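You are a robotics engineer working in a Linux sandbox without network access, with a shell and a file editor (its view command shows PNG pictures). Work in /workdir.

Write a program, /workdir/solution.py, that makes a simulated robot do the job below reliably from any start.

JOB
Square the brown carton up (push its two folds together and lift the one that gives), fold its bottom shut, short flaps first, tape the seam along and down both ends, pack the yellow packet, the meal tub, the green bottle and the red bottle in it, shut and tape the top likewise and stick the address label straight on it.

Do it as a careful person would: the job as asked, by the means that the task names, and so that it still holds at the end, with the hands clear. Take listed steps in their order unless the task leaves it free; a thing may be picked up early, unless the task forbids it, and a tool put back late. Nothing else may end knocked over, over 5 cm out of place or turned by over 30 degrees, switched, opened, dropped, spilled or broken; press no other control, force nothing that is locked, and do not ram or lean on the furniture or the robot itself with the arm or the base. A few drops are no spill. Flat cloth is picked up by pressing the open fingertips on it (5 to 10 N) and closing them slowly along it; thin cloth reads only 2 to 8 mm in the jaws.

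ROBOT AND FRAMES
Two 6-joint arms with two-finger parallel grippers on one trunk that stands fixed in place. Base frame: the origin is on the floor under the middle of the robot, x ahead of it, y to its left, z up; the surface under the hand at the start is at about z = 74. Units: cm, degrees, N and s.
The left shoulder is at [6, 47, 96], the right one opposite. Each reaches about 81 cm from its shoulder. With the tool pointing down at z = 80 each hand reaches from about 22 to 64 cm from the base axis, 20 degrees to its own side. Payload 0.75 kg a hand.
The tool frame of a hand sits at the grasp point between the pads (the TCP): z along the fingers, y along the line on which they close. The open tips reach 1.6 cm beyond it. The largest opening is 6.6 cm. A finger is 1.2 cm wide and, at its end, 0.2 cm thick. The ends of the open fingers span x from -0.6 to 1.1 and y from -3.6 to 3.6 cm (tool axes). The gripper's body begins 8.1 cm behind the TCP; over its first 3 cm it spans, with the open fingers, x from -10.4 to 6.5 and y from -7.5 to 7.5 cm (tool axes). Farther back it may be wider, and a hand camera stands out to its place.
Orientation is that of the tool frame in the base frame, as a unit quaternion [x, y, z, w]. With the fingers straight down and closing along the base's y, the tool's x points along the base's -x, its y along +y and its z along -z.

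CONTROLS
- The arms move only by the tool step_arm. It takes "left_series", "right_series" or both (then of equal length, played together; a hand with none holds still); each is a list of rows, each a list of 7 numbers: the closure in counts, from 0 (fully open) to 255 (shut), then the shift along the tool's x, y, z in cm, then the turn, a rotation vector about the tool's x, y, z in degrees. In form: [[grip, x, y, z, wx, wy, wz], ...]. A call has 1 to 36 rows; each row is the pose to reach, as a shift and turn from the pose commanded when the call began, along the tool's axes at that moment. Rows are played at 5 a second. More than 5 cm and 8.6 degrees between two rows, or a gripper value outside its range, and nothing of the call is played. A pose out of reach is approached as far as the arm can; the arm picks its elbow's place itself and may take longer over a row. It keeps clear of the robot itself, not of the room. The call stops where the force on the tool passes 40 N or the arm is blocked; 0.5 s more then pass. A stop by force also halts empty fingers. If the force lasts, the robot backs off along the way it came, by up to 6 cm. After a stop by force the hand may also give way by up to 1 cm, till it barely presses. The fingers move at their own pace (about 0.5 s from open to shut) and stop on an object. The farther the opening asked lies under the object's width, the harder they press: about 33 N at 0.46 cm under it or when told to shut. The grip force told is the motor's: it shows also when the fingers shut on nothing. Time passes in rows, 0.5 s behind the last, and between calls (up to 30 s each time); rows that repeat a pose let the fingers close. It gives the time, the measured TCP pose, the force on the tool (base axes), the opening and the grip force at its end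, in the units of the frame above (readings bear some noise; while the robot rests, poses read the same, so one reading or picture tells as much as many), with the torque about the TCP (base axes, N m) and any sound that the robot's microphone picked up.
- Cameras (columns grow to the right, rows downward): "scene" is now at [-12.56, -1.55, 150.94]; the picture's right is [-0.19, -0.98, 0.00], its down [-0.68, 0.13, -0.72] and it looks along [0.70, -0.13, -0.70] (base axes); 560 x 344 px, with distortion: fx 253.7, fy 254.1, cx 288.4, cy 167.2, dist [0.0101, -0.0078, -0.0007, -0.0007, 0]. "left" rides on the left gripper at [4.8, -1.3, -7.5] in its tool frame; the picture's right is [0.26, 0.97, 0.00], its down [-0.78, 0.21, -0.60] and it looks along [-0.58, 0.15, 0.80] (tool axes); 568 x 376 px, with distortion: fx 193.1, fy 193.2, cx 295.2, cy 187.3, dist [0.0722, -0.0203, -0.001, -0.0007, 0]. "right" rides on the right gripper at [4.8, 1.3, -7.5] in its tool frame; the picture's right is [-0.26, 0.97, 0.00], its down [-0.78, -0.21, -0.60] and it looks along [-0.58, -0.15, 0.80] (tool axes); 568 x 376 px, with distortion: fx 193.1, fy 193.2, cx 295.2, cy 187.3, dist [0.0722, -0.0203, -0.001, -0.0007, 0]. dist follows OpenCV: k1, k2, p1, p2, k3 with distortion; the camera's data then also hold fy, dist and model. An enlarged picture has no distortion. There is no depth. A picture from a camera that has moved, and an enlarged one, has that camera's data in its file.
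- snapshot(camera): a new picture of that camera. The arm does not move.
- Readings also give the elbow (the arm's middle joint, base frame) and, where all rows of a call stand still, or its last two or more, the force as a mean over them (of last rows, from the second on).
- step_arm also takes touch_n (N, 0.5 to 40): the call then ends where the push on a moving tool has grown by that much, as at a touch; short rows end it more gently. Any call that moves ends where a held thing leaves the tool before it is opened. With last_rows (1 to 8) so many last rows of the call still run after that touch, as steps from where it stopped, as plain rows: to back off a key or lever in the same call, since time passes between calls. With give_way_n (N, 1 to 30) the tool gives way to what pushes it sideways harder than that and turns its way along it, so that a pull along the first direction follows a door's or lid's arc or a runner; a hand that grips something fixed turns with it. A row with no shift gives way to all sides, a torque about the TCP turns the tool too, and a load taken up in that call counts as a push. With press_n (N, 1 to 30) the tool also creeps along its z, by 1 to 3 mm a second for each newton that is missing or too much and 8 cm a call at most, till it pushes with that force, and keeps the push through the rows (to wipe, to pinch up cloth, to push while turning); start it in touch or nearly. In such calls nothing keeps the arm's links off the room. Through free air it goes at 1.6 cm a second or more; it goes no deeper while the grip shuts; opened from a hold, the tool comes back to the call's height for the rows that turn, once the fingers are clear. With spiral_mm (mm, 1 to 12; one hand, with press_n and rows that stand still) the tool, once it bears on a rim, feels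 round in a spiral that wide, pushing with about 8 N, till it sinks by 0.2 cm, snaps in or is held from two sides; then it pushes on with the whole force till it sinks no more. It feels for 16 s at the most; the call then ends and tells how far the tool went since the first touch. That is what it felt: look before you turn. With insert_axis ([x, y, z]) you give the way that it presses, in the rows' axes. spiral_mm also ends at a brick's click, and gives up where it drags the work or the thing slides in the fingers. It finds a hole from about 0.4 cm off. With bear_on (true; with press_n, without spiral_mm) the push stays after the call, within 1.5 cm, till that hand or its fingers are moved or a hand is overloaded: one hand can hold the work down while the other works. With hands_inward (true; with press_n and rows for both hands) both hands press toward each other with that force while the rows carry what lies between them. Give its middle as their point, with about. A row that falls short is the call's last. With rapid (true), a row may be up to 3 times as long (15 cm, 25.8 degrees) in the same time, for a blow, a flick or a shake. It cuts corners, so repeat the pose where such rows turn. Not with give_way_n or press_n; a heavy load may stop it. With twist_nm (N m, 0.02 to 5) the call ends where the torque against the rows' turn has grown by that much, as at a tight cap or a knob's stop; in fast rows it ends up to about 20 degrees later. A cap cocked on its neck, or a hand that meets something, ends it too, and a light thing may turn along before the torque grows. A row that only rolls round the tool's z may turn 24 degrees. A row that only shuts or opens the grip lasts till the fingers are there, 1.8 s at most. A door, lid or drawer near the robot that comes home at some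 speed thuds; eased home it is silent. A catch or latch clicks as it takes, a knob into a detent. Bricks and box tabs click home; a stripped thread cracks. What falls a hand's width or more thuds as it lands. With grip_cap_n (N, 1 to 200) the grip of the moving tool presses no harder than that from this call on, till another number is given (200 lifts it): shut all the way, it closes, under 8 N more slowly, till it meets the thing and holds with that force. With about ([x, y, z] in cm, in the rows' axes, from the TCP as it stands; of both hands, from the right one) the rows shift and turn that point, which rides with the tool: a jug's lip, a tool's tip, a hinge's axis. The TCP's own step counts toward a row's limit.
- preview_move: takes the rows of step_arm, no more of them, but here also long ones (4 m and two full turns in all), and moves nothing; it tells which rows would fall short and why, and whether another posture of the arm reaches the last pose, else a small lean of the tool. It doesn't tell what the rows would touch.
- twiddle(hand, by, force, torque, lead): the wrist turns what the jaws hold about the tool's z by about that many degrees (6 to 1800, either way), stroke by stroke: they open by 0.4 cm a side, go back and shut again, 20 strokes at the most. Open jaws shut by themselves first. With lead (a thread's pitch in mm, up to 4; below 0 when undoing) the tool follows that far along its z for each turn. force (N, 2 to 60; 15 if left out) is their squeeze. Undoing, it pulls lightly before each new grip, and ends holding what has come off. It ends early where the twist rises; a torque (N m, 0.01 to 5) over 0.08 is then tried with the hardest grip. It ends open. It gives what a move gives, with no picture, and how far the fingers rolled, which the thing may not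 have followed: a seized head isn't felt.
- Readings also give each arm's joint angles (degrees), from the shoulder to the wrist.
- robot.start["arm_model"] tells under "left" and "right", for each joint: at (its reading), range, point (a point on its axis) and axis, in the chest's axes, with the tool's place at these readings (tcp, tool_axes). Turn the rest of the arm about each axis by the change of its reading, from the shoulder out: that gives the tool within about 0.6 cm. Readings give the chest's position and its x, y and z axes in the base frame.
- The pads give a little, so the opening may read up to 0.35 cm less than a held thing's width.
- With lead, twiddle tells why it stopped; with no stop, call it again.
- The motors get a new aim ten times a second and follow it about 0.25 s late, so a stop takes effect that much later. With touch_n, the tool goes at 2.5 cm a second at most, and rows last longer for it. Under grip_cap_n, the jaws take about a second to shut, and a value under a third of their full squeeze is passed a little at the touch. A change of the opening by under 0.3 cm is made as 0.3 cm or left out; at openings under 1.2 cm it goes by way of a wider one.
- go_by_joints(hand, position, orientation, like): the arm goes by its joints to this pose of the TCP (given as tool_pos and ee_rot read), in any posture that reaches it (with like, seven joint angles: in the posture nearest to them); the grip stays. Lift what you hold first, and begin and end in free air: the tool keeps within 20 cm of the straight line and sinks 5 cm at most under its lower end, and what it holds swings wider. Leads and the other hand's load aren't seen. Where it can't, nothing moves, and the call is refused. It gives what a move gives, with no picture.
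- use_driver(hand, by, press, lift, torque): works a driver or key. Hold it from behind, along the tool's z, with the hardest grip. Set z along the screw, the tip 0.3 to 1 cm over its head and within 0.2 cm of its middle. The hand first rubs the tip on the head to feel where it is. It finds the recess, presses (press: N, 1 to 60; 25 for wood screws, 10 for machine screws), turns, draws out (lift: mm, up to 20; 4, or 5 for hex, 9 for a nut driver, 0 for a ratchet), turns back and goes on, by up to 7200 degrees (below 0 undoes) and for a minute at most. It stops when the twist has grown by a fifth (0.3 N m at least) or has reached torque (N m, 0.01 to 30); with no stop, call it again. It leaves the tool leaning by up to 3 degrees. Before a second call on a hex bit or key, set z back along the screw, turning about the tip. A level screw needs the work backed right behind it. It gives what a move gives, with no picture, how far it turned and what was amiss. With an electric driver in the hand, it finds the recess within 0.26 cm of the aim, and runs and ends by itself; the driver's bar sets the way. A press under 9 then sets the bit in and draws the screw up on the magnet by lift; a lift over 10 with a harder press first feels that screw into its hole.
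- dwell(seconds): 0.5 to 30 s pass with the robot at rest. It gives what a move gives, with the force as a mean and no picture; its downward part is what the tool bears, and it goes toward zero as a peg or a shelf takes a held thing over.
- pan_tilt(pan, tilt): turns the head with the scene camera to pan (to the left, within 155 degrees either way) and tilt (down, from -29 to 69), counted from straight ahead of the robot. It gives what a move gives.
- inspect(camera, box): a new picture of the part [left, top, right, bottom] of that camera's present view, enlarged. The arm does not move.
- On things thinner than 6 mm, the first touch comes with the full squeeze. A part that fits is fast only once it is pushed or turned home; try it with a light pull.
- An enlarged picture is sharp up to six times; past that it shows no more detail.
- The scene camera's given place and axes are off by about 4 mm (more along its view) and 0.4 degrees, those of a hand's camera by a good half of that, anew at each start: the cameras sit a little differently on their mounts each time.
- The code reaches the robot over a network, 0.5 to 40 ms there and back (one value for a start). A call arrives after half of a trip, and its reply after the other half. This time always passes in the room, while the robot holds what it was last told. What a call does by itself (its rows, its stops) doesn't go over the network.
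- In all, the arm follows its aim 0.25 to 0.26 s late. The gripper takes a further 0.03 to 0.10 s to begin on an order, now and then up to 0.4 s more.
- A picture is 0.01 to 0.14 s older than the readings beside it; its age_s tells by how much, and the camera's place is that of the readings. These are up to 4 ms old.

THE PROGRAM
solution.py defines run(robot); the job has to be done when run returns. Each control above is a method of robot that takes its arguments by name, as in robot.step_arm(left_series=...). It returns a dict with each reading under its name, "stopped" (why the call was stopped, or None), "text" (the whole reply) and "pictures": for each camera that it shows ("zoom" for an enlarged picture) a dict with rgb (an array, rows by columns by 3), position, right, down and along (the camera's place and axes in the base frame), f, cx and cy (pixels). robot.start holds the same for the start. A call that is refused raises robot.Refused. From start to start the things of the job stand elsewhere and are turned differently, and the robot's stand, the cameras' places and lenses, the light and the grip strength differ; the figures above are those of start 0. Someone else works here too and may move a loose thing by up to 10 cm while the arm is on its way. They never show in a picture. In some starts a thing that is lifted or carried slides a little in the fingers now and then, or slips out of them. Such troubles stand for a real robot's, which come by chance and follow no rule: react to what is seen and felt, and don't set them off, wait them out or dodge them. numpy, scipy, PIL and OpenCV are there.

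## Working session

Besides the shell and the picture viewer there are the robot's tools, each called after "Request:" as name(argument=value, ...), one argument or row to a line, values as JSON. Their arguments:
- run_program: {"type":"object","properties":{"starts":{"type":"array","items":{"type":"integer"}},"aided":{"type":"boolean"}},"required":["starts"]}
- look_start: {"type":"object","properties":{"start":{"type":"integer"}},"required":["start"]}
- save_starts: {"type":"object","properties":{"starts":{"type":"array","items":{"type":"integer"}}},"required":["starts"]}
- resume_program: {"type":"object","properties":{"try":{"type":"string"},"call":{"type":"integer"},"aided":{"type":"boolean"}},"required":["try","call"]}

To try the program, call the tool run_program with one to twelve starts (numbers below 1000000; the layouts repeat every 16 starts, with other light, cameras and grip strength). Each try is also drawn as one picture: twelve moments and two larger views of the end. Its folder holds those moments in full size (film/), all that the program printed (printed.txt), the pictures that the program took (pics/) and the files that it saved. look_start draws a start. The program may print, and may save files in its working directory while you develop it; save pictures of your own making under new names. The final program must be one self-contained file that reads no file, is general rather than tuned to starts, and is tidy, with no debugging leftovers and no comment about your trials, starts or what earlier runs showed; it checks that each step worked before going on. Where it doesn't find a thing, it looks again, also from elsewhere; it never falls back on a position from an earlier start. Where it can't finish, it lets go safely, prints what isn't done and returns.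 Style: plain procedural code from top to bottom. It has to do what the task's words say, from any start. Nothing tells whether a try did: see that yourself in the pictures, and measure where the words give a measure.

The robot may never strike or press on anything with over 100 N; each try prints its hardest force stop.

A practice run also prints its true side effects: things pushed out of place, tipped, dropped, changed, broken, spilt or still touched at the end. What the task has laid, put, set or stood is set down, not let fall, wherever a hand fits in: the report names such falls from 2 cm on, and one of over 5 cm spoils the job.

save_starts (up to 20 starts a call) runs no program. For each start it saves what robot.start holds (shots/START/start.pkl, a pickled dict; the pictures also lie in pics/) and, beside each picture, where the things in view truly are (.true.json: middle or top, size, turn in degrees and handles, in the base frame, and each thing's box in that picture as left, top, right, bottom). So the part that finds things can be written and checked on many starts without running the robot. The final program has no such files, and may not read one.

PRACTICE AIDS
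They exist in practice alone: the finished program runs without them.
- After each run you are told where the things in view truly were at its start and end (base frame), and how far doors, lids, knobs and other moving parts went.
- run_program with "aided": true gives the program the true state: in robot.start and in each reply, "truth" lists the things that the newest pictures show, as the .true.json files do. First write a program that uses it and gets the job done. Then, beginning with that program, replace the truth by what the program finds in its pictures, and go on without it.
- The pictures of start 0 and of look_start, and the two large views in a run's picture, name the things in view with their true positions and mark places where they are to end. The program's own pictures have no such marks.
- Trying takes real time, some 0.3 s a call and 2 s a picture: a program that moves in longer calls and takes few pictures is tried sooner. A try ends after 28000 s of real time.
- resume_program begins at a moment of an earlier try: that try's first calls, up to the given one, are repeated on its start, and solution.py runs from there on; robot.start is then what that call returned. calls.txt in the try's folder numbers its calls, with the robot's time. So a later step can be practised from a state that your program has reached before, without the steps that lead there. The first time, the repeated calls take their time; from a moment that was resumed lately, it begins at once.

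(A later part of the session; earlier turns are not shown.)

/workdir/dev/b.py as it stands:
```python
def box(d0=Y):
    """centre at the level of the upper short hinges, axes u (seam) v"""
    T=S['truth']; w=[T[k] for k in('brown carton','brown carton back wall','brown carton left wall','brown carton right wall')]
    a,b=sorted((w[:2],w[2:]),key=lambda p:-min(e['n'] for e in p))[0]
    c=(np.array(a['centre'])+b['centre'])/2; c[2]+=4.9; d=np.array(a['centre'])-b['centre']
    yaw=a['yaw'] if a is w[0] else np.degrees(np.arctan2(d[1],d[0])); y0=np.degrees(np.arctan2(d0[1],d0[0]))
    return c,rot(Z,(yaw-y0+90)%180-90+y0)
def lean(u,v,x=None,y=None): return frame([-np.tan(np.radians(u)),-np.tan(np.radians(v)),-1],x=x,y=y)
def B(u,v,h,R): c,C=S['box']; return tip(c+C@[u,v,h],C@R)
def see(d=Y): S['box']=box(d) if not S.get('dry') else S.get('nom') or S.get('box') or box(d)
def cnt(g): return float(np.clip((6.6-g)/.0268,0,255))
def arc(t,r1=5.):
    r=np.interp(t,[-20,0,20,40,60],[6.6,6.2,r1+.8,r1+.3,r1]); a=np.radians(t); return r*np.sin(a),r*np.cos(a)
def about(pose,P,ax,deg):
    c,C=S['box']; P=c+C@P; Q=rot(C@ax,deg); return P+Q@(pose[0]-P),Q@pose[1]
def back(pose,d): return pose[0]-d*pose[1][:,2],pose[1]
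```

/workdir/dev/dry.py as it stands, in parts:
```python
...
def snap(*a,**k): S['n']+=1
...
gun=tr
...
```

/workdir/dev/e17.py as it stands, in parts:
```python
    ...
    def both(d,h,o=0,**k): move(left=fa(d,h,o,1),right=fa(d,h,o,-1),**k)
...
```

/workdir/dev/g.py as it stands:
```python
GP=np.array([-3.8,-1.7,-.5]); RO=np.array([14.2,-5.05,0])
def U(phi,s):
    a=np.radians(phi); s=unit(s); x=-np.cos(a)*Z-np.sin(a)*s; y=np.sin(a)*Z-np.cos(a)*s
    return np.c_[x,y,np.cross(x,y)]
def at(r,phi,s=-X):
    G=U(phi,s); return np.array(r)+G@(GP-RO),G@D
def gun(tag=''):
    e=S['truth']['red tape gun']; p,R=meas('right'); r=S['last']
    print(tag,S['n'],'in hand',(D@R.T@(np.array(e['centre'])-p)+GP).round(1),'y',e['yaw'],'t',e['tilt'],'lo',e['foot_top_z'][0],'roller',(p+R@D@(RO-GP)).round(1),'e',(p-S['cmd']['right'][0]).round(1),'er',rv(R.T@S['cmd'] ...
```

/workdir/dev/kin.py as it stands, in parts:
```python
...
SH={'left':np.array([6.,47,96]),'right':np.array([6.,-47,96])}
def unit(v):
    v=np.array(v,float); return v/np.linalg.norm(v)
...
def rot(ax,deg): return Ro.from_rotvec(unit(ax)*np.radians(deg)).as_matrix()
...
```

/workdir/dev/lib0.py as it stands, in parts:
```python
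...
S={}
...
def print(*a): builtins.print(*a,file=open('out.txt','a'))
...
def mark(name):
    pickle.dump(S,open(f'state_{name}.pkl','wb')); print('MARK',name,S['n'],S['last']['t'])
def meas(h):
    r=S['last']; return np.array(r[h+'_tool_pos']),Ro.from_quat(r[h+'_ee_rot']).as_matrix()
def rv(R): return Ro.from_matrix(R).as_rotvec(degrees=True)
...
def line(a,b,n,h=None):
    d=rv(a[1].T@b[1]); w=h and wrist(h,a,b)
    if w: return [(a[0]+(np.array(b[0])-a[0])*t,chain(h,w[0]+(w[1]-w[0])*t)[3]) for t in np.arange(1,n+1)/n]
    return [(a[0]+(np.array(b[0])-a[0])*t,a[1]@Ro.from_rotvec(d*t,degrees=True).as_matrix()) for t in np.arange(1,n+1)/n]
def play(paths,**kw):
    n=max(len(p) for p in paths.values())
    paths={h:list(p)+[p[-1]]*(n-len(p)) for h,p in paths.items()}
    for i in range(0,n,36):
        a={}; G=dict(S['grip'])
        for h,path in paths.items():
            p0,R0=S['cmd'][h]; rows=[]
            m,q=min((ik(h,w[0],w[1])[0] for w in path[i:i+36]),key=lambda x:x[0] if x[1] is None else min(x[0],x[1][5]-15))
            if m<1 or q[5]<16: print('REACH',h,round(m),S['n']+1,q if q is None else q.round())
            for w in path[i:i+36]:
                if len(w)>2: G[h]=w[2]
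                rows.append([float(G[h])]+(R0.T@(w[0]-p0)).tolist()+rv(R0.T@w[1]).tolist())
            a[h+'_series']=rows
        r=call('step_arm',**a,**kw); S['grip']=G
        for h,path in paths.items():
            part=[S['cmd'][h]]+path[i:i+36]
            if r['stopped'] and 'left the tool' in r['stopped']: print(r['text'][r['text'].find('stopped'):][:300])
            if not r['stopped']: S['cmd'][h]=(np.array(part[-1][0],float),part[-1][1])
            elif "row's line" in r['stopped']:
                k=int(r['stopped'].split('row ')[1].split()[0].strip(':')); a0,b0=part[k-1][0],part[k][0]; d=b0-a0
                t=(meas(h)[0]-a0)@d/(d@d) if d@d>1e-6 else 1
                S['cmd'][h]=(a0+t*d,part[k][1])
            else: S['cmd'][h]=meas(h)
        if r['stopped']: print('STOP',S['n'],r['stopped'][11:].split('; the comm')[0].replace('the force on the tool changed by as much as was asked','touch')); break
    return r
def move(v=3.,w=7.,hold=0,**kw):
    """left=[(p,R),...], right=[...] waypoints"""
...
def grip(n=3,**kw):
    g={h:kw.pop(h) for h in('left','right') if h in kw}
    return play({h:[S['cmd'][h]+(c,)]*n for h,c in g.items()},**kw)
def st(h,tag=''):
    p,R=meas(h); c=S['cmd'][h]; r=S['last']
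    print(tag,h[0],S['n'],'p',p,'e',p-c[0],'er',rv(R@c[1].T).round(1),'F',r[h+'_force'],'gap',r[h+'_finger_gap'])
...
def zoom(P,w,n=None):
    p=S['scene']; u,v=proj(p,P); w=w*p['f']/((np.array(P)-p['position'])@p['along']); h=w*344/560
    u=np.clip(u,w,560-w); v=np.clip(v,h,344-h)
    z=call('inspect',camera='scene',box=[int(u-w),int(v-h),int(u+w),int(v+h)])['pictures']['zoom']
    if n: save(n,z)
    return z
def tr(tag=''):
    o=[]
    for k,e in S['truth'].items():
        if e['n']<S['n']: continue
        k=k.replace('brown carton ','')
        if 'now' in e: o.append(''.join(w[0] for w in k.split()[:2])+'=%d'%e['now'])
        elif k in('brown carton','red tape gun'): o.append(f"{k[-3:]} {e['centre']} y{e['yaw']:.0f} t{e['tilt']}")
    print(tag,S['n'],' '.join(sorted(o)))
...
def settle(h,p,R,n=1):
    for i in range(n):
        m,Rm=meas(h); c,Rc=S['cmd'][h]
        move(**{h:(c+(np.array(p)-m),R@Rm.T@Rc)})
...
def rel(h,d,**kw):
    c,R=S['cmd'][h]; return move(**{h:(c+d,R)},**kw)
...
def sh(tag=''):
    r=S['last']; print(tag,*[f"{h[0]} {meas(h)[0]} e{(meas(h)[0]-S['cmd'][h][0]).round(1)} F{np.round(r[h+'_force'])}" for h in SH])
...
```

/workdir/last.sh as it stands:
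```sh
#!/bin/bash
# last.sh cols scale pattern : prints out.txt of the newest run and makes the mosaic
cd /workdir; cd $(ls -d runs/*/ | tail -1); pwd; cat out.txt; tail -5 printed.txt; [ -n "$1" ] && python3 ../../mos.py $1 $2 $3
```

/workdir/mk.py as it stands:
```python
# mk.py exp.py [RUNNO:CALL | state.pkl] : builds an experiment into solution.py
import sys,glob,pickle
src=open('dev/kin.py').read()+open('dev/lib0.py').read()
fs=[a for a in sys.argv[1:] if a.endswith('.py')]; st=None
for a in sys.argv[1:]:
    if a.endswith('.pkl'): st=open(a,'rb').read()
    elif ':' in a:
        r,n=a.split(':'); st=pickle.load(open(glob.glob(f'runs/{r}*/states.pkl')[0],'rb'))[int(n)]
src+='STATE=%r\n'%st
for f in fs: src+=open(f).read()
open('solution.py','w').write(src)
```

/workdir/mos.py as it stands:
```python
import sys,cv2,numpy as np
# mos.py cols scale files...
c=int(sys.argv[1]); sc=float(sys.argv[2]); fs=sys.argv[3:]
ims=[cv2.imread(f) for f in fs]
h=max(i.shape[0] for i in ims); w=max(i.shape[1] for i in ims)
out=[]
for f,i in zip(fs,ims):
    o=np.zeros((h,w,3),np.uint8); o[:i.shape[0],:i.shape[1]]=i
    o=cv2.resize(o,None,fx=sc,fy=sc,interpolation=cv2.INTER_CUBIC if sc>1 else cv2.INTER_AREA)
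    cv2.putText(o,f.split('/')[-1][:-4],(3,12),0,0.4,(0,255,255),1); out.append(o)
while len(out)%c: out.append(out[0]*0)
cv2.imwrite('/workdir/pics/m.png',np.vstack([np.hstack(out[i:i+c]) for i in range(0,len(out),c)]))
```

Request:
resume_program(
  try="041_start6",
  call=94,
  aided=true,
)

```text
start 6: the program crashed; ended at 181 s after 8 calls; force stops 0; side effects: order back is still touched; order front bottom is still touched; picture: runs/042_start6/film.png
truly, at the start (base frame, cm): brown carton middle [50.0, -4.0, 74.2], turned -90.0 degrees; yellow packet middle [54.6, 31.7, 75.7], turned -180.0 degrees; brown carton inside top [45.3, -4.0, 81.8], turned -90.0 degrees; meal tub middle [49.8, 24.4, 76.2], turned 177.0 degrees; green bottle middle [33.6, 21.8, 78.2], turned -9.0 degrees; red bottle middle [49.0, 13.8, 78.2], turned 50.0 degrees; address label middle [61.0, 17.0, 81.5], turned -90.0 degrees; brown carton left bottom flap middle [41.3, -0.5, 74.8], turned to 0.0 degrees (shut 90.0, open 0.0); brown carton front bottom flap middle [40.9, -4.0, 74.2], turned to 0.0 degrees (shut 90.0, open 0.0); brown carton back bottom flap middle [40.9, -19.0, 75.1], turned to 0.0 degrees (shut 90.0, open 0.0); brown carton left wall middle [50.0, -0.5, 74.8], turned to 2.0 degrees (shut 90.0, open 0.0); label feeder middle [63.6, 17.0, 77.7], turned -90.0 degrees; brown carton back wall middle [50.0, -19.0, 75.1], turned to 178.0 degrees (shut 90.0, open 0.0); brown carton left top flap middle [58.7, -0.5, 74.8], turned to 0.0 degrees (shut 90.0, open 0.0)
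truly, at the end (base frame, cm): brown carton middle [41.1, -15.5, 88.2], turned -23.0 degrees; yellow packet middle [54.6, 31.7, 75.7], turned -180.0 degrees; brown carton inside top [35.1, -10.5, 92.7], turned -23.0 degrees; meal tub middle [49.8, 24.4, 76.2], turned 177.0 degrees; green bottle middle [33.6, 21.8, 78.2], turned -9.0 degrees; red bottle middle [49.2, 14.1, 78.2], turned 50.0 degrees; address label middle [61.0, 17.0, 81.5], turned -90.0 degrees; brown carton right bottom flap middle [38.0, -12.3, 99.6], turned to 79.5 degrees (shut 90.0, open 0.0); brown carton back top flap middle [44.9, 1.7, 90.5], turned to 1.3 degrees (shut 90.0, open 0.0); brown carton front bottom flap middle [33.8, -20.0, 91.2], turned to -17.0 degrees (shut 90.0, open 0.0); brown carton back wall middle [37.3, -1.8, 94.0], turned to 91.3 degrees (shut 90.0, open 0.0); brown carton right wall middle [44.5, -11.0, 100.6], turned to 88.7 degrees (shut 90.0, open 0.0); brown carton right top flap middle [51.9, -7.5, 97.3], turned to 0.1 degrees (shut 90.0, open 0.0); brown carton back bottom flap middle [29.8, -5.9, 97.3], turned to 8.2 degrees (shut 90.0, open 0.0); brown carton left bottom flap middle [29.9, -9.7, 87.0], turned to 63.0 degrees (shut 90.0, open 0.0); brown carton front top flap middle [48.8, -12.1, 84.7], turned to -2.6 degrees (shut 90.0, open 0.0)
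truly, parts that move: brown carton left bottom flap turns from 90 (shut) to 0 (open) degrees: 0 at the start, -0.3 to 107.6 on the way, 63 at the end; brown carton front bottom flap turns from 90 (shut) to 0 (open) degrees: 0 at the start, -17.4 to 39.1 on the way, -17 at the end; brown carton back bottom flap turns from 90 (shut) to 0 (open) degrees: 0 at the start, -7.2 to 44 on the way, 8.2 at the end; brown carton left wall turns from 90 (shut) to 0 (open) degrees: 2 at the start, 2 to 90.1 on the way, 89.9 at the end; brown carton back wall turns from 90 (shut) to 0 (open) degrees: 178 at the start, 89.9 to 178 on the way, 91.3 at the end; brown carton left top flap turns from 90 (shut) to 0 (open) degrees: 0 at the start, 0 to 1.3 on the way, 1.2 at the end; brown carton right bottom flap turns from 90 (shut) to 0 (open) degrees: 0.1 at the start, -0.7 to 91 on the way, 79.5 at the end; brown carton right wall turns from 90 (shut) to 0 (open) degrees: 82.3 at the start, 82.2 to 90.1 on the way, 88.7 at the end
Traceback (most recent call last):
  File "solution.py", line 161, in run
    try: main()
         ~~~~^^
  File "solution.py", line 213, in main
    play({h:[L(t)[h] for t in range(a+5,a+36,5)] for h in SH}); tr(a+35); sh()
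    ~~~~^^^^^^^^^^^^^^^^^^^^^^^^^^^^^^^^^^^^^^^^^^^^^^^^^^^^^^
  File "solution.py", line 92, in play
    r=call('step_arm',**a,**kw); S['grip']=G
  File "solution.py", line 49, in call
    r=getattr(ROBOT[0],name)(**kw)
Refused: row 1 steps farther than a row can; nothing moved
```

```bash
cd /workdir && ./last.sh 2 0.9 'a?.png'
```

```text
/workdir/runs/042_start6
rel 96 bb=20 bt=0 bw=89 fb=17 ft=-3 lb=82 lt=0 lw=90 rb=81 rw=90 ton [33.6, -15.1, 88.5] y-47 t87
 100 bb=9 bt=1 bw=91 fb=-17 ft=-3 lb=67 lt=1 rb=79 rw=88 ton [37.0, -15.8, 90.5] y-24 t66
STOP 101 row 7 (left hand): the arm was blocked
30 101 bb=8 bt=1 bw=91 fb=-17 ft=-2 lb=63 lt=1 rb=79 rw=88 ton [41.1, -15.5, 88.2] y-23 t69
 l [ 44.64   1.03 100.61] e[0. 0. 0.] F[-0.  1.  0.] r [ 39.63 -21.19  99.23] e[0. 0. 0.] F[ 6.  1. -1.]
real 29
           ~~~~~~~~~~~~^^
Refused: row 1 steps farther than a row can; nothing moved[ WARN:0@0.010] global loadsave.cpp:275 findDecoder imread_('a?.png'): can't open/read file: check file path/integrity
Traceback (most recent call last):
  File "/workdir/runs/042_start6/../../mos.py", line 5, in <module>
    h=max(i.shape[0] for i in ims); w=max(i.shape[1] for i in ims)
  File "/workdir/runs/042_start6/../../mos.py", line 5, in <genexpr>
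    h=max(i.shape[0] for i in ims); w=max(i.shape[1] for i in ims)
          ^^^^^^^
AttributeError: 'NoneType' object has no attribute 'shape'
```

View /workdir/pics/m.png

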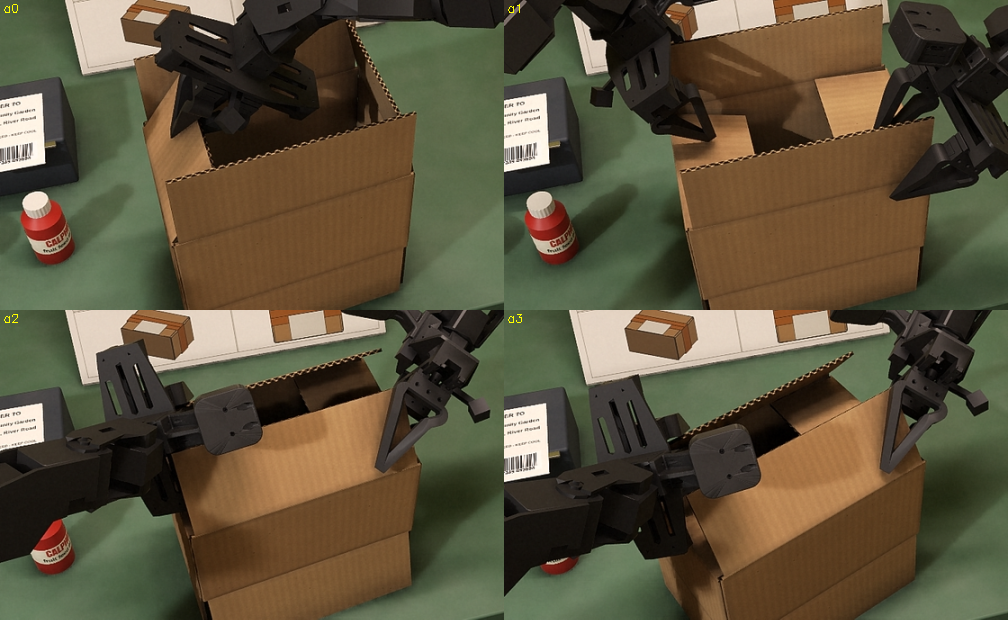

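```bash
cd /workdir && python3 -c "
import pickle
L=pickle.load(open(f'runs/041_start6/log.pkl','rb'))
for n,name,kw,r in L[22:]:
    print(n,name,r.get('t'),r.get('left_finger_gap'),r.get('right_finger_gap'),r.get('right_gripper_force'))
"; python3 - <<'E'
import cv2,numpy as np
a=cv2.imread('/workdir/runs/041_start6/a1.png')[0:260,340:560]; b=cv2.imread('/workdir/runs/036_start6/a1.png')[0:260,250:560]
cv2.imwrite('/workdir/pics/m.png',cv2.resize(np.hstack([a,b]),None,fx=2,fy=2,interpolation=cv2.INTER_CUBIC)*1.6)
E
```

```text
85 step_arm 153.3 6.58 6.56 0.1
86 step_arm 155.9 6.54 6.54 0.1
87 step_arm 156.6 5.97 5.95 0.6
88 inspect None None None None
89 step_arm 158.1 0.61 0.3 26.5
90 step_arm 159.6 0.99 0.46 25.8
91 step_arm 161.1 0.62 1.78 26.4
92 inspect None None None None
93 step_arm 162.9 1.84 1.86 19.7
94 step_arm 164.4 1.52 1.22 3.4
95 inspect None None None None[ WARN:0@0.036] global loadsave.cpp:1063 imwrite_ Unsupported depth image for selected encoder is fallbacked to CV_8U.
```

View /workdir/pics/m.png

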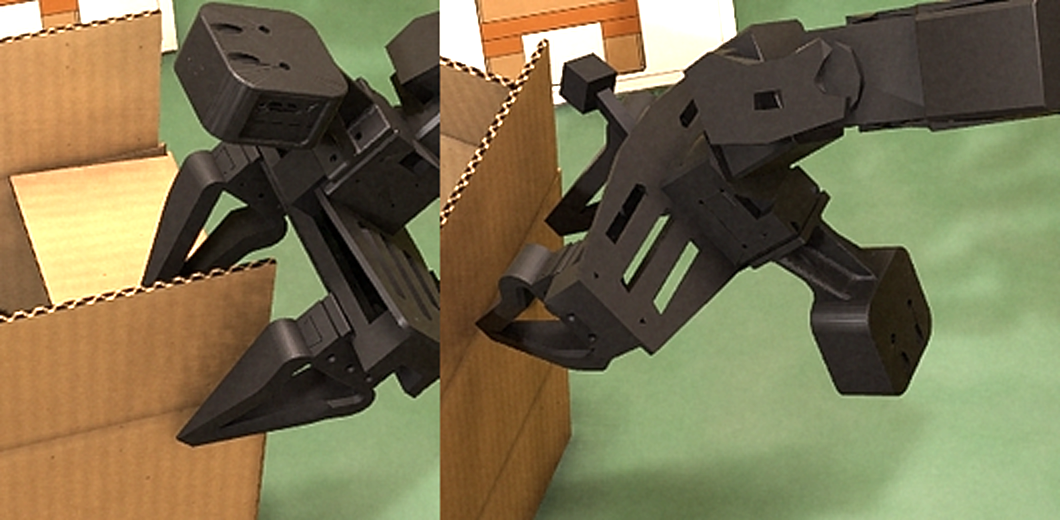

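```bash
cd /workdir && python3 - <<'E'
s=open('dev/lib0.py').read()
s=s.replace("""            if r['stopped'] and 'left the tool' in r['stopped']: print(r['text'][r['text'].find('stopped'):][:300])
""","")
s=s.replace("""        if r['stopped']: print('STOP'""","""        if r['stopped'] and 'left the tool' in r['stopped']:
            k=i+int(r['stopped'].split('row ')[1].split()[0].strip(':')) if 'row ' in r['stopped'] else n
            return play({h:p[k-1:] for h,p in paths.items()},**kw)
        if 'out of reach' in r.get('text',''): print('SHORT',S['n'],r['text'].split('out of reach')[1].split('\\n')[0][35:])
        if r['stopped']: print('STOP'""")
s=s.replace("""def play(paths,**kw):
""","""def play(paths,**kw):
    k=max(int(max(np.linalg.norm(p[0][0]-S['cmd'][h][0])/4.8,np.linalg.norm(rv(p[0][1].T@S['cmd'][h][1]))/8.4)) for h,p in paths.items())
    if k: paths={h:line(S['cmd'][h],p[0],k+1)[:-1]+list(p) for h,p in paths.items()}
""")
open('dev/lib0.py','w').write(s)
E
sed -i 's/^cd \/workdir; cd/cd \/workdir; python3 -c "import cv2,numpy;cv2.imwrite(\\"pics\/m.png\\",numpy.zeros((28,28),\\"u1\\"))"; cd/' last.sh
cat > dev/e24.py <<'E'
def main():
    U0=unit([1,-1,0]); grip(left=0,right=100); see(U0)
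    RP=lean(0,-15,-Y)
    for e in(1,-1):
        move(right=B(11*e,2,11,RP)); move(right=B(11*e,2,4.8,RP),v=1.5,hold=1); grip(right=255)
        g=S['cmd']['right']; see(U0)
        play({'right':[about(g,[11*e,0,0],-e*Y,t) for t in range(5,51,5)]}); tr(50); st('right')
        play({'right':[about(g,[11*e,0,0],-e*Y,t) for t in range(45,19,-5)]})
        grip(right=100); move(right=back(S['cmd']['right'],7)); tr('rel'); see(U0)
    mark('broken'); grip(right=255)
    RL=lean(-45,0,-X); RR=lean(20,0,-Y)
    def N(t,v=5.8,dh=0): d,z=arc(t,4.5); return dict(left=B(d-11,v,z+dh,RL),right=B(11-d,3.5,z+dh,RR))
    move(**N(-20,dh=4)); move(**N(-5))
    for a in(-5,45):
        play({h:[N(t)[h] for t in range(a+5,a+51,5)] for h in SH}); tr(a+50); sh()
    see(U0); move(right=B(6.5,-2,-.4,RR),v=1)
    play({'left':[N(93,5.8+1.7*t)['left']+(255*t,) for t in np.linspace(.1,1,8)]+[N(93,7.5)['left']]*2}); tr('pinched'); sh(); mark('pin')
    g=S['cmd']['left']
    play({'left':[about(g,[0,7.5,.4],X,t) for t in range(4,49,4)]}); tr(48); sh(); zoom([44,-8,88],25,'a0'); see(U0)
    RF=lean(20,-15,-Y)
    def F(t,dh=0): d,z=arc(t,5.5); return B(3,d-7.5,z+.4+dh,RF)
    move(right=[B(9,-2,10,RR),F(-20,4)]); grip(right=60); move(right=F(-15)); tr()
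    for a in(-15,40):
        play({'right':[F(t) for t in range(a+5,a+56,5)]}); tr(a+55); sh()
    zoom([44,-8,88],25,'a1'); mark('one')
    grip(left=120); move(left=back(S['cmd']['left'],10),v=1.5); tr('out'); sh(); see(U0); grip(left=0)
    RH=lean(-40,30,x=[-1,.7,0])
    def LL(t,dh=0): d,h=arc(t,5); return B(-5,7.5-d-2.7,h+.4+dh,RH)
    move(left=[B(-15,5,12,RH),LL(0,5),LL(0)]); tr()
    for a in(0,50):
        play({'left':[LL(t) for t in range(a+5,a+51,5)]}); tr(a+50); sh()
    zoom([44,-8,88],25,'a2')
    move(right=B(6,-12,12,RF)); tr(); st('left'); zoom([45,-11,88],25,'a3'); mark('shut')
E
python3 mk.py dev/b.py dev/e24.py 037:55; python3 dev/dry.py
```

```text
MARK broken 70 110.8
REACH right -25 72 None
REACH right -20 73 None
REACH right -15 74 None
MARK pin 77 110.8
MARK one 85 110.8
MARK shut 94 110.8
```

```bash
cd /workdir && sed -i 's/RR=lean(20,0,-Y)/RR=lean(10,-15,-Y)/; s/B(6.5,-2,-.4,RR)/B(6.5,.5,-.4,RR)/' dev/e24.py; python3 mk.py dev/b.py dev/e24.py 037:55; python3 dev/dry.py
```

```text
MARK broken 70 110.8
MARK pin 77 110.8
MARK one 85 110.8
MARK shut 94 110.8
```

Request:
resume_program(
  try="037_start6",
  call=55,
  aided=true,
)

```text
start 6: the program ran to its end; ended at 178 s after 39 calls; force stops 0; side effects: order front bottom is still touched; picture: runs/043_start6/film.png
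truly, at the start (base frame, cm): brown carton middle [50.0, -4.0, 74.2], turned -90.0 degrees; yellow packet middle [54.6, 31.7, 75.7], turned -180.0 degrees; brown carton inside top [45.3, -4.0, 81.8], turned -90.0 degrees; meal tub middle [49.8, 24.4, 76.2], turned 177.0 degrees; green bottle middle [33.6, 21.8, 78.2], turned -9.0 degrees; red bottle middle [49.0, 13.8, 78.2], turned 50.0 degrees; address label middle [61.0, 17.0, 81.5], turned -90.0 degrees; brown carton left bottom flap middle [41.3, -0.5, 74.8], turned to 0.0 degrees (shut 90.0, open 0.0); brown carton front bottom flap middle [40.9, -4.0, 74.2], turned to 0.0 degrees (shut 90.0, open 0.0); brown carton back bottom flap middle [40.9, -19.0, 75.1], turned to 0.0 degrees (shut 90.0, open 0.0); brown carton left wall middle [50.0, -0.5, 74.8], turned to 2.0 degrees (shut 90.0, open 0.0); label feeder middle [63.6, 17.0, 77.7], turned -90.0 degrees; brown carton back wall middle [50.0, -19.0, 75.1], turned to 178.0 degrees (shut 90.0, open 0.0); brown carton left top flap middle [58.7, -0.5, 74.8], turned to 0.0 degrees (shut 90.0, open 0.0)
truly, at the end (base frame, cm): brown carton middle [39.5, 1.3, 86.8], turned -165.0 degrees; yellow packet middle [54.6, 31.7, 75.7], turned -180.0 degrees; brown carton inside top [41.5, -6.1, 91.6], turned -165.0 degrees; meal tub middle [49.8, 24.4, 76.2], turned 177.0 degrees; green bottle middle [33.6, 21.8, 78.2], turned -9.0 degrees; red bottle middle [49.2, 14.1, 78.2], turned 50.0 degrees; address label middle [61.0, 17.0, 81.5], turned -90.0 degrees; brown carton front bottom flap middle [40.1, -0.7, 95.4], turned to 32.7 degrees (shut 90.0, open 0.0); brown carton right bottom flap middle [34.6, -7.8, 92.0], turned to 87.5 degrees (shut 90.0, open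 0.0); brown carton back bottom flap middle [43.8, -13.3, 96.0], turned to 2.4 degrees (shut 90.0, open 0.0); brown carton right wall middle [30.9, -9.0, 86.9], turned to 91.6 degrees (shut 90.0, open 0.0); brown carton left bottom flap middle [48.9, -4.3, 92.3], turned to 82.4 degrees (shut 90.0, open 0.0); brown carton back wall middle [43.9, -13.5, 86.9], turned to 88.4 degrees (shut 90.0, open 0.0); brown carton front top flap middle [39.4, 1.8, 77.7], turned to -8.9 degrees (shut 90.0, open 0.0); brown carton right top flap middle [30.9, -9.0, 78.1], turned to 0.1 degrees (shut 90.0, open 0.0); brown carton left wall middle [52.5, -3.2, 86.9], turned to 91.6 degrees (shut 90.0, open 0.0)
truly, parts that move: brown carton left bottom flap turns from 90 (shut) to 0 (open) degrees: 0 at the start, -0.1 to 95.4 on the way, 82.4 at the end; brown carton front bottom flap turns from 90 (shut) to 0 (open) degrees: 0 at the start, -1.7 to 47.5 on the way, 32.7 at the end; brown carton back bottom flap turns from 90 (shut) to 0 (open) degrees: 0 at the start, -3.8 to 13.5 on the way, 2.4 at the end; brown carton left wall turns from 90 (shut) to 0 (open) degrees: 2 at the start, 2 to 92.4 on the way, 91.6 at the end; brown carton back wall turns from 90 (shut) to 0 (open) degrees: 178 at the start, 87.6 to 178 on the way, 88.4 at the end; brown carton left top flap turns from 90 (shut) to 0 (open) degrees: 0 at the start, 0 to 0 on the way, 0 at the end; brown carton right bottom flap turns from 90 (shut) to 0 (open) degrees: 0.1 at the start, -0.5 to 103.5 on the way, 87.5 at the end; brown carton right wall turns from 90 (shut) to 0 (open) degrees: 82.3 at the start, 82.3 to 92.4 on the way, 91.6 at the end
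```

```bash
cd /workdir && ./last.sh 2 0.8 'a?.png'
```

```text
/workdir/runs/043_start6
50 60 bb=0 bw=95 fb=-1 ft=0 lb=43 lt=0 lw=84 rb=0 rw=84 ton [47.5, -5.1, 87.3] y135 t91
 r 60 p [ 48.03 -13.72  97.04] e [ 0.14 -0.    0.53] er [ 0.8 -0.4  0. ] F [1.4, 0.6, 3.0] gap 0.3
rel 63 bb=0 bw=97 fb=-1 ft=1 lb=19 lt=0 lw=83 rb=0 rw=83 ton [47.6, -5.3, 86.9] y134 t90
50 67 bb=-2 bw=95 fb=-1 ft=1 lb=19 lw=84 rb=46 rt=0 rw=84 ton [48.0, -3.9, 86.9] y141 t88
 r 67 p [39.02 -3.82 96.54] e [0.19 0.18 0.75] er [ 0.2 -1.6 -0.2] F [1.6, 0.3, 4.3] gap 0.27
rel 70 bb=-1 bt=0 bw=97 fb=-1 lb=19 lw=82 rb=20 rt=0 rw=82 ton [47.8, -3.9, 86.9] y140 t90
MARK broken 70 137.0
REACH right -10 72 None
45 74 bb=-3 bw=97 fb=-1 lb=30 lt=0 lw=82 rb=44 rt=0 rw=82 ton [47.5, -3.6, 86.9] y141 t90
 l [37.86  0.6  96.29] e[-1.5 -0.2 -0.2] F[-6. 11.  6.] r [ 51.97 -13.31  96.58] e[ 1.5 -1.6 -0.1] F[14.  4.  3.]
95 75 bb=-1 bw=92 fb=-1 lb=82 lt=0 lw=87 rb=93 rt=0 rw=87 ton [47.6, -3.6, 86.9] y141 t90
 l [39.28 -0.7  93.89] e[-1.  -0.7  1.2] F[ 0. -2.  9.] r [ 51.34 -12.6   94.09] e[ 1.7 -1.6  1.1] F[ 8. -1.  8.]
pinched 77 bb=-1 bw=88 fb=-1 ft=-1 lb=93 lt=0 lw=91 rb=103 rw=91 ton [45.7, -3.9, 86.9] y138 t90
 l [40.1   0.24 93.  ] e[-1.3 -0.9  0.1] F[ 2. -7.  5.] r [ 48.65 -13.41  93.51] e[ 0.7 -0.1  0.5] F[7. 4. 5.]
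MARK pin 77 150.6
48 78 bb=-1 bw=90 fb=40 lb=95 lt=0 lw=89 rb=98 rt=0 rw=89 ton [45.9, -3.2, 86.9] y140 t90
 l [39.36 -0.14 93.27] e[-1.7 -0.9  0.6] F[-6.  6. 11.] r [ 48.33 -13.22  93.43] e[0.4 0.1 0.4] F[4. 2. 4.]
 82 bb=-1 bw=89 fb=43 ft=1 lb=86 lw=90 rb=95 rt=0 rw=90 ton [45.9, -3.3, 86.9] y140 t90
40 83 bb=13 bw=89 fb=45 ft=11 lb=86 lw=90 rb=94 rt=0 rw=90 ton [47.9, -1.4, 86.8] y144 t89
 l [41.09  1.23 93.27] e[-0.   0.4  0.6] F[1. 4. 8.] r [ 41.02 -15.17  98.14] e[-0.1 -0.8 -0. ] F[ -9. -11.   0.]
95 84 bb=8 bt=-1 bw=89 fb=47 ft=18 lb=86 lw=90 rb=92 rw=90 ton [49.7, 0.8, 86.5] y151 t88
 l [42.66  2.64 93.04] e[1.6 1.9 0.4] F[3. 8. 6.] r [ 42.64 -14.24  93.67] e[ 0.4 -1.2  0.4] F[ -4. -10.   6.]
MARK one 85 163.8
out 87 bb=4 bt=0 bw=88 fb=27 lb=80 lw=91 rb=88 rt=0 rw=91 ton [39.0, 4.9, 87.6] y-172 t91
 l [32.41  1.39 96.05] e[ 0.1  0.2 -1.3] F[ 2. -7. -2.] r [ 42.55 -13.5   93.59] e[ 0.3 -0.5  0.4] F[-2. -4.  0.]
 89 bb=3 bt=0 bw=88 fb=21 lb=78 lt=0 lw=91 rb=85 rw=91 ton [38.5, 4.9, 86.9] y-170 t90
50 90 bb=5 bt=5 bw=88 fb=24 lb=79 lw=91 rb=86 rt=0 rw=91 ton [38.9, 3.8, 86.9] y-169 t90
 l [34.1  -1.5  98.02] e[-0.3  0.6  0.7] F[-7. 16. 10.] r [ 43.13 -14.2   93.5 ] e[ 0.9 -1.2  0.3] F[-1. -7.  4.]
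100 91 bb=5 bt=11 bw=88 fb=32 lb=81 lw=91 rb=87 rt=0 rw=91 ton [39.2, 2.8, 86.9] y-168 t90
 l [34.5  -3.18 97.65] e[ 0.  -0.1  4.5] F[-7. 12. 30.] r [ 43.88 -15.17  93.44] e[ 1.6 -2.2  0.2] F[ -0. -12.   4.]
REACH right -28 93 None
SHORT 93  row 6 (row 6: the arm is stretched; short by 1.3 cm and 4.0 degrees)
 93 bb=2 bw=88 fb=32 ft=-8 lb=82 lw=91 rb=87 rt=0 rw=91 ton [39.5, 1.3, 86.8] y-165 t90
 l 93 p [34.46 -3.12 95.07] e [-0.04 -0.03  1.89] er [ 0.1 -0.5 -0.3] F [-0.1, 1.2, 14.8] gap 6.59
MARK shut 94 178.3
real 120
```

View /workdir/pics/m.png

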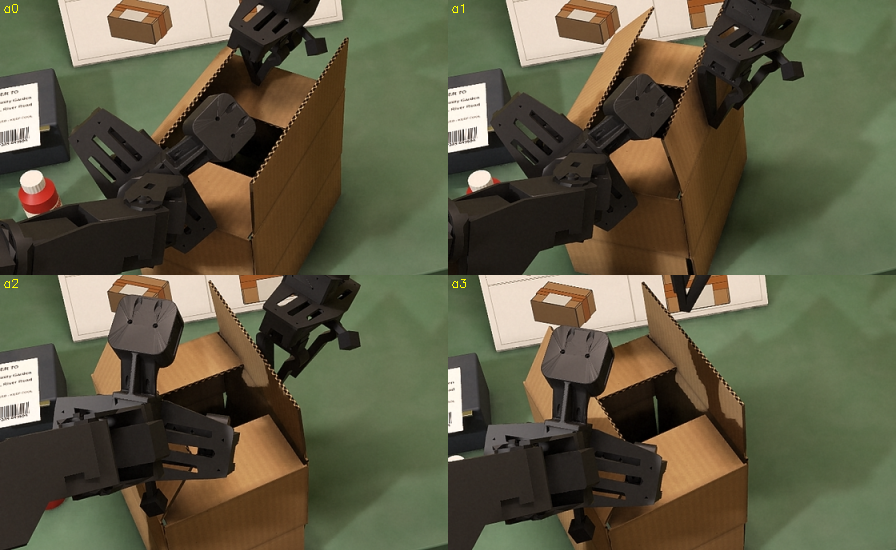

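```bash
cd /workdir && cat >> dev/b.py <<'E'
def servo(steps,log=None,gain=.8,down=.7):
    off={h:(S['cmd'][h][0]-meas(h)[0])*[1,1,0] for h in steps[0]}
    for s in steps:
        move(**{h:(p+off[h],R) for h,(p,R) in s.items()},v=1)
        for h in s: off[h]=np.clip(off[h]+gain*(s[h][0]-meas(h)[0]),[-4,-4,-down],[4,4,1.5])
        if log: log()
E
cat > dev/e25.py <<'E'
def main():
    U0=unit([1,-1,0]); see(U0); RR=lean(10,-15,-Y); RL=lean(-45,0,-X)
    RF=lean(20,-15,-Y)
    def F(t,dh=0): r=np.interp(t,[50,90],[6.3,5.3]); a=np.radians(t); return B(2,r*np.sin(a)-7.5,r*np.cos(a)+.4+dh,RF)
    move(right=[B(9,-2,10,RR),F(-20,4)]); grip(right=60); move(right=F(-15)); tr()
    hold=(meas('left')[0],S['cmd']['left'][1])
    for ts in((0,10,20),(30,40,50),(62,75,90,95)):
        servo([dict(left=hold,right=F(t)) for t in ts]); tr(ts[-1]); sh()
    zoom([44,-8,88],25,'a1'); mark('one'); see(U0); g=(meas('left')[0],S['cmd']['left'][1])
    play({'left':[about(g,[0,7.5,.4],X,-t) for t in range(4,29,4)]})
    grip(left=120); move(left=back(S['cmd']['left'],11),v=1.5); tr('out'); sh(); see(U0); grip(left=0)
    RH=lean(-40,30,x=[-1,.7,0])
    def LL(t,dh=0): r=np.interp(t,[50,90],[6,5]); a=np.radians(t); return B(-5,7.5-r*np.sin(a)-2.7,r*np.cos(a)+.4+dh,RH)
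    move(left=[B(-15,5,12,RH),LL(5,5),LL(5)]); tr()
    for ts in((20,35,50),(65,80,95,100)):
        servo([dict(left=LL(t)) for t in ts]); tr(ts[-1]); sh()
    zoom([44,-8,88],25,'a2')
    move(right=B(6,-12,12,RF)); tr(); st('left'); zoom([45,-11,88],25,'a3'); mark('shut')
E
python3 mk.py dev/b.py dev/e25.py 043:78; python3 dev/dry.py
```

```text
MARK one 92 153.5
MARK shut 107 153.5
```

Request:
resume_program(
  try="043_start6",
  call=78,
  aided=true,
)

```text
start 6: the program ran to its end; ended at 186 s after 29 calls; force stops 0; side effects: order back bottom is still touched; order front bottom is still touched; picture: runs/044_start6/film.png
truly, at the start (base frame, cm): brown carton middle [50.0, -4.0, 74.2], turned -90.0 degrees; yellow packet middle [54.6, 31.7, 75.7], turned -180.0 degrees; brown carton inside top [45.3, -4.0, 81.8], turned -90.0 degrees; meal tub middle [49.8, 24.4, 76.2], turned 177.0 degrees; green bottle middle [33.6, 21.8, 78.2], turned -9.0 degrees; red bottle middle [49.0, 13.8, 78.2], turned 50.0 degrees; address label middle [61.0, 17.0, 81.5], turned -90.0 degrees; brown carton left bottom flap middle [41.3, -0.5, 74.8], turned to 0.0 degrees (shut 90.0, open 0.0); brown carton front bottom flap middle [40.9, -4.0, 74.2], turned to 0.0 degrees (shut 90.0, open 0.0); brown carton back bottom flap middle [40.9, -19.0, 75.1], turned to 0.0 degrees (shut 90.0, open 0.0); brown carton left wall middle [50.0, -0.5, 74.8], turned to 2.0 degrees (shut 90.0, open 0.0); label feeder middle [63.6, 17.0, 77.7], turned -90.0 degrees; brown carton back wall middle [50.0, -19.0, 75.1], turned to 178.0 degrees (shut 90.0, open 0.0); brown carton left top flap middle [58.7, -0.5, 74.8], turned to 0.0 degrees (shut 90.0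, open 0.0)
truly, at the end (base frame, cm): brown carton middle [45.8, -2.7, 86.9], turned 152.0 degrees; yellow packet middle [54.6, 31.7, 75.7], turned -180.0 degrees; brown carton inside top [42.2, -9.5, 91.6], turned 152.0 degrees; meal tub middle [49.8, 24.4, 76.2], turned 177.0 degrees; green bottle middle [33.6, 21.8, 78.2], turned -9.0 degrees; red bottle middle [49.2, 14.1, 78.2], turned 50.0 degrees; address label middle [61.0, 17.0, 81.5], turned -90.0 degrees; brown carton right bottom flap middle [35.3, -6.1, 91.8], turned to 90.0 degrees (shut 90.0, open 0.0); brown carton back bottom flap middle [39.9, -12.6, 92.2], turned to 90.3 degrees (shut 90.0, open 0.0); brown carton front bottom flap middle [44.0, -6.1, 92.2], turned to 90.3 degrees (shut 90.0, open 0.0); brown carton right wall middle [32.0, -4.2, 86.9], turned to 87.5 degrees (shut 90.0, open 0.0); brown carton back wall middle [38.1, -16.0, 86.9], turned to 92.5 degrees (shut 90.0, open 0.0); brown carton left bottom flap middle [48.5, -12.7, 91.8], turned to 90.0 degrees (shut 90.0, open 0.0); brown carton right top flap middle [32.1, -4.1, 78.1], turned to 0.1 degrees (shut 90.0, open 0.0); brown carton back top flap middle [38.3, -15.6, 77.7], turned to 6.1 degrees (shut 90.0, open 0.0); brown carton left wall middle [51.8, -14.6, 86.9], turned to 87.5 degrees (shut 90.0, open 0.0)
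truly, parts that move: brown carton left bottom flap turns from 90 (shut) to 0 (open) degrees: 0 at the start, -0.1 to 95.4 on the way, 90 at the end; brown carton front bottom flap turns from 90 (shut) to 0 (open) degrees: 0 at the start, -1.7 to 90.3 on the way, 90.3 at the end; brown carton back bottom flap turns from 90 (shut) to 0 (open) degrees: 0 at the start, -3.8 to 90.3 on the way, 90.3 at the end; brown carton left wall turns from 90 (shut) to 0 (open) degrees: 2 at the start, 2 to 92.4 on the way, 87.5 at the end; brown carton back wall turns from 90 (shut) to 0 (open) degrees: 178 at the start, 87.6 to 178 on the way, 92.5 at the end; brown carton left top flap turns from 90 (shut) to 0 (open) degrees: 0 at the start, 0 to 0 on the way, 0 at the end; brown carton right bottom flap turns from 90 (shut) to 0 (open) degrees: 0.1 at the start, -0.5 to 103.5 on the way, 90 at the end; brown carton right wall turns from 90 (shut) to 0 (open) degrees: 82.3 at the start, 82.3 to 92.4 on the way, 87.5 at the end
```

```bash
cd /workdir && ./last.sh 2 0.8 'a?.png'
```

```text
/workdir/runs/044_start6
 81 bb=-1 bw=89 fb=43 ft=1 lb=86 lw=90 rb=95 rt=0 rw=90 ton [45.9, -3.3, 86.9] y140 t90
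20 84 bb=12 bw=89 fb=44 ft=2 lb=86 lw=90 rb=94 rt=0 rw=90 ton [47.0, -2.1, 86.9] y143 t90
 l [40.3   0.61 93.38] e[-0.2  0.6  0.1] F[-2. 12.  5.] r [ 39.3  -15.12  99.62] e[-0.2 -0.7 -0.1] F[-10.  -9.  -2.]
50 87 bb=49 bw=90 fb=47 ft=0 lb=86 lw=89 rb=91 rt=0 rw=89 ton [47.1, -2.0, 86.9] y146 t90
 l [40.12  0.18 93.52] e[2.3 2.3 0.3] F[ 2. 15.  7.] r [ 41.23 -12.84  97.78] e[ 0.2 -1.1  0.2] F[-10. -11.   3.]
95 91 bb=90 bw=91 fb=48 ft=-3 lb=90 lw=88 rb=90 rt=0 rw=88 ton [46.1, -2.5, 86.9] y150 t90
 l [38.95 -0.7  93.57] e[1.4 1.5 0.8] F[ 2.  4. 10.] r [ 41.61 -12.2   94.83] e[1.  0.  2.3] F[ 2. -2. 18.]
MARK one 92 167.5
out 95 bb=90 bt=4 bw=92 fb=23 lb=90 lt=0 lw=87 rb=90 rw=87 ton [45.8, -2.3, 86.9] y153 t90
 l [ 30.58   2.62 100.15] e[-0.6 -0.4 -0.8] F[ 4. -8. -1.] r [ 41.54 -11.95  94.88] e[0.9 0.3 2.3] F[ 1.  0. 15.]
 97 bb=90 bt=3 bw=92 fb=23 lb=90 lt=0 lw=87 rb=90 rw=87 ton [45.8, -2.2, 86.9] y153 t90
50 100 bb=90 bt=3 bw=92 fb=42 lb=90 lt=0 lw=87 rb=90 rw=87 ton [45.8, -2.3, 86.9] y153 t90
 l [38.21 -4.88 97.63] e[ 0.6  1.1 -0.8] F[-4. 13.  1.] r [ 41.54 -11.95  94.87] e[0.9 0.3 2.3] F[ 1. -2. 16.]
100 104 bb=90 bt=4 bw=92 fb=90 lb=90 lw=87 rb=90 rt=0 rw=87 ton [45.8, -2.3, 86.9] y153 t90
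 l [35.24 -7.32 94.42] e[-1.  -1.4  2.5] F[ 2. -6. 15.] r [ 41.52 -11.98  94.86] e[0.9 0.2 2.3] F[ 1. -1. 15.]
 106 bb=90 bt=6 bw=92 fb=90 lb=90 lw=87 rb=90 rt=0 rw=87 ton [45.8, -2.7, 86.9] y152 t90
 l 106 p [35.41 -7.15 94.41] e [-0.83 -1.22  2.48] er [-2.  -0.5 -0.7] F [3.7, -4.0, 15.1] gap 6.59
MARK shut 107 185.8
real 67
```

View /workdir/pics/m.png

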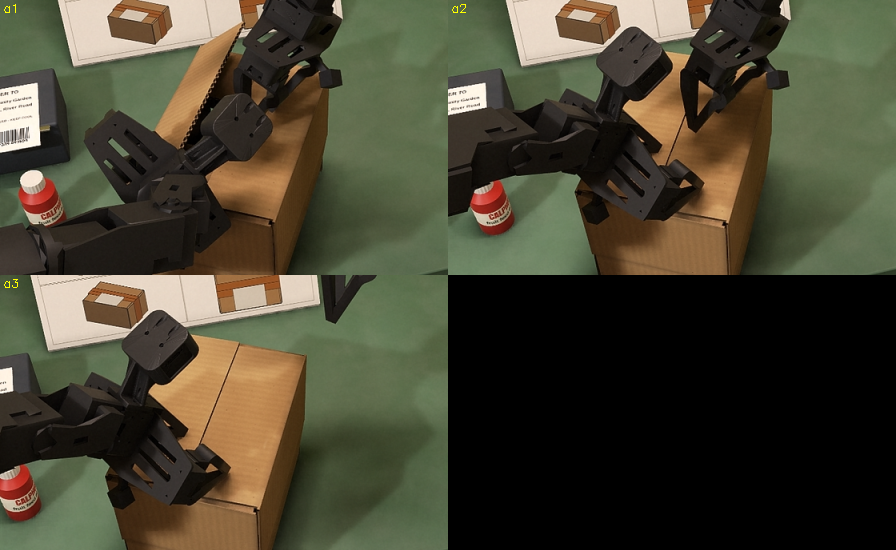

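```bash
cd /workdir
cat > dev/e26.py <<'E'
def main():
    U0=unit([1,-.5,0]); see(U0); c,C=S['box']; s=-C@X; print(c,s)
    G=rot(Z,10); g0=np.array([51.4,-42.1,76.9]); P=g0+G@GP; R=G@D
    move(right=[([46,-42,103],R),(P+[0,0,4],R)]); settle('right',P+[0,0,4],R,1)
    rel('right',[0,0,-4],v=1.5); grip(right=255,n=5); gun('grip')
    pv=np.array([14.2,-6.25,-2.9]); piv=g0+G@pv
    def er(t):
        Gt=rot(Z,10)@rot(Y,t/6)@rot(X,t); return piv+Gt@(GP-pv)+[0,0,1],Gt@D
    move(right=[er(t) for t in range(5,91,5)]); gun(90)
    move(right=[at([62,-38,80],45),at([58,-36,90],10,s)]); gun('up')
    def ro(u,h,phi): return at(c+C@[u,0,h],phi,s)
    move(right=[at(c+C@[17,-14,0],10,s),ro(16,0,10)]); gun('A')
    settle('right',*ro(15,-4,10),2); gun('A'); zoom([50,-14,92],25,'a0'); snap('right','a1'); snap('left','a2'); mark('A')
E
python3 mk.py dev/b.py dev/g.py dev/e26.py 044:107; python3 dev/dry.py
```

```text
Traceback (most recent call last):
  File "/workdir/dev/dry.py", line 42, in <module>
    run(Fake())
    ~~~^^^^^^^^
  File "<string>", line 166, in run
  File "/workdir/dev/dry.py", line 41, in main
    def main(): S['dry']=1; m0()
                            ~~^^
  File "<string>", line 225, in main
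  File "/workdir/dev/dry.py", line 6, in print
    if a and a[0] in('REACH','MARK'): builtins.print(*a)
             ^^^^^^^^^^^^^^^^^^^^^^^
ValueError: The truth value of an array with more than one element is ambiguous. Use a.any() or a.all()
```

Request:
resume_program(
  try="044_start6",
  call=107,
  aided=true,
)

```text
start 6: the program ran to its end; ended at 204 s after 12 calls; force stops 0; side effects: order back bottom is still touched; order front bottom is still touched; picture: runs/045_start6/film.png
truly, at the start (base frame, cm): brown carton middle [50.0, -4.0, 74.2], turned -90.0 degrees; yellow packet middle [54.6, 31.7, 75.7], turned -180.0 degrees; brown carton inside top [45.3, -4.0, 81.8], turned -90.0 degrees; meal tub middle [49.8, 24.4, 76.2], turned 177.0 degrees; green bottle middle [33.6, 21.8, 78.2], turned -9.0 degrees; red bottle middle [49.0, 13.8, 78.2], turned 50.0 degrees; address label middle [61.0, 17.0, 81.5], turned -90.0 degrees; brown carton left bottom flap middle [41.3, -0.5, 74.8], turned to 0.0 degrees (shut 90.0, open 0.0); brown carton front bottom flap middle [40.9, -4.0, 74.2], turned to 0.0 degrees (shut 90.0, open 0.0); brown carton back bottom flap middle [40.9, -19.0, 75.1], turned to 0.0 degrees (shut 90.0, open 0.0); brown carton left wall middle [50.0, -0.5, 74.8], turned to 2.0 degrees (shut 90.0, open 0.0); label feeder middle [63.6, 17.0, 77.7], turned -90.0 degrees; brown carton back wall middle [50.0, -19.0, 75.1], turned to 178.0 degrees (shut 90.0, open 0.0); brown carton left top flap middle [58.7, -0.5, 74.8], turned to 0.0 degrees (shut 90.0, open 0.0)
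truly, at the end (base frame, cm): brown carton middle [45.9, -2.6, 86.9], turned 152.0 degrees; yellow packet middle [54.6, 31.7, 75.7], turned -180.0 degrees; brown carton inside top [42.3, -9.4, 91.6], turned 152.0 degrees; meal tub middle [49.8, 24.4, 76.2], turned 177.0 degrees; green bottle middle [33.6, 21.8, 78.2], turned -9.0 degrees; red bottle middle [49.2, 14.1, 78.2], turned 50.0 degrees; address label middle [61.0, 17.0, 81.5], turned -90.0 degrees; brown carton right bottom flap middle [35.4, -6.0, 91.8], turned to 90.0 degrees (shut 90.0, open 0.0); brown carton back bottom flap middle [39.9, -12.5, 92.2], turned to 90.3 degrees (shut 90.0, open 0.0); brown carton front bottom flap middle [44.1, -6.0, 92.2], turned to 90.3 degrees (shut 90.0, open 0.0); brown carton right wall middle [32.1, -4.1, 86.9], turned to 87.5 degrees (shut 90.0, open 0.0); brown carton back wall middle [38.1, -15.9, 86.9], turned to 92.5 degrees (shut 90.0, open 0.0); brown carton left bottom flap middle [48.6, -12.6, 91.8], turned to 90.0 degrees (shut 90.0, open 0.0); brown carton right top flap middle [32.1, -4.0, 78.1], turned to 0.1 degrees (shut 90.0, open 0.0); brown carton back top flap middle [38.3, -15.6, 77.8], turned to 5.2 degrees (shut 90.0, open 0.0); brown carton left wall middle [51.9, -14.5, 86.9], turned to 87.5 degrees (shut 90.0, open 0.0)
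truly, parts that move: brown carton left bottom flap turns from 90 (shut) to 0 (open) degrees: 0 at the start, 0 to 95.4 on the way, 90 at the end; brown carton front bottom flap turns from 90 (shut) to 0 (open) degrees: 0 at the start, 0 to 90.3 on the way, 90.3 at the end; brown carton back bottom flap turns from 90 (shut) to 0 (open) degrees: 0 at the start, -1.4 to 90.3 on the way, 90.3 at the end; brown carton left wall turns from 90 (shut) to 0 (open) degrees: 2 at the start, 2 to 90.1 on the way, 87.5 at the end; brown carton back wall turns from 90 (shut) to 0 (open) degrees: 178 at the start, 89.9 to 178 on the way, 92.5 at the end; brown carton left top flap turns from 90 (shut) to 0 (open) degrees: 0 at the start, 0 to 0 on the way, 0 at the end; brown carton right bottom flap turns from 90 (shut) to 0 (open) degrees: 98.7 at the start, 90 to 98.7 on the way, 90 at the end; brown carton right wall turns from 90 (shut) to 0 (open) degrees: 89.8 at the start, 87.4 to 90.1 on the way, 87.5 at the end
```

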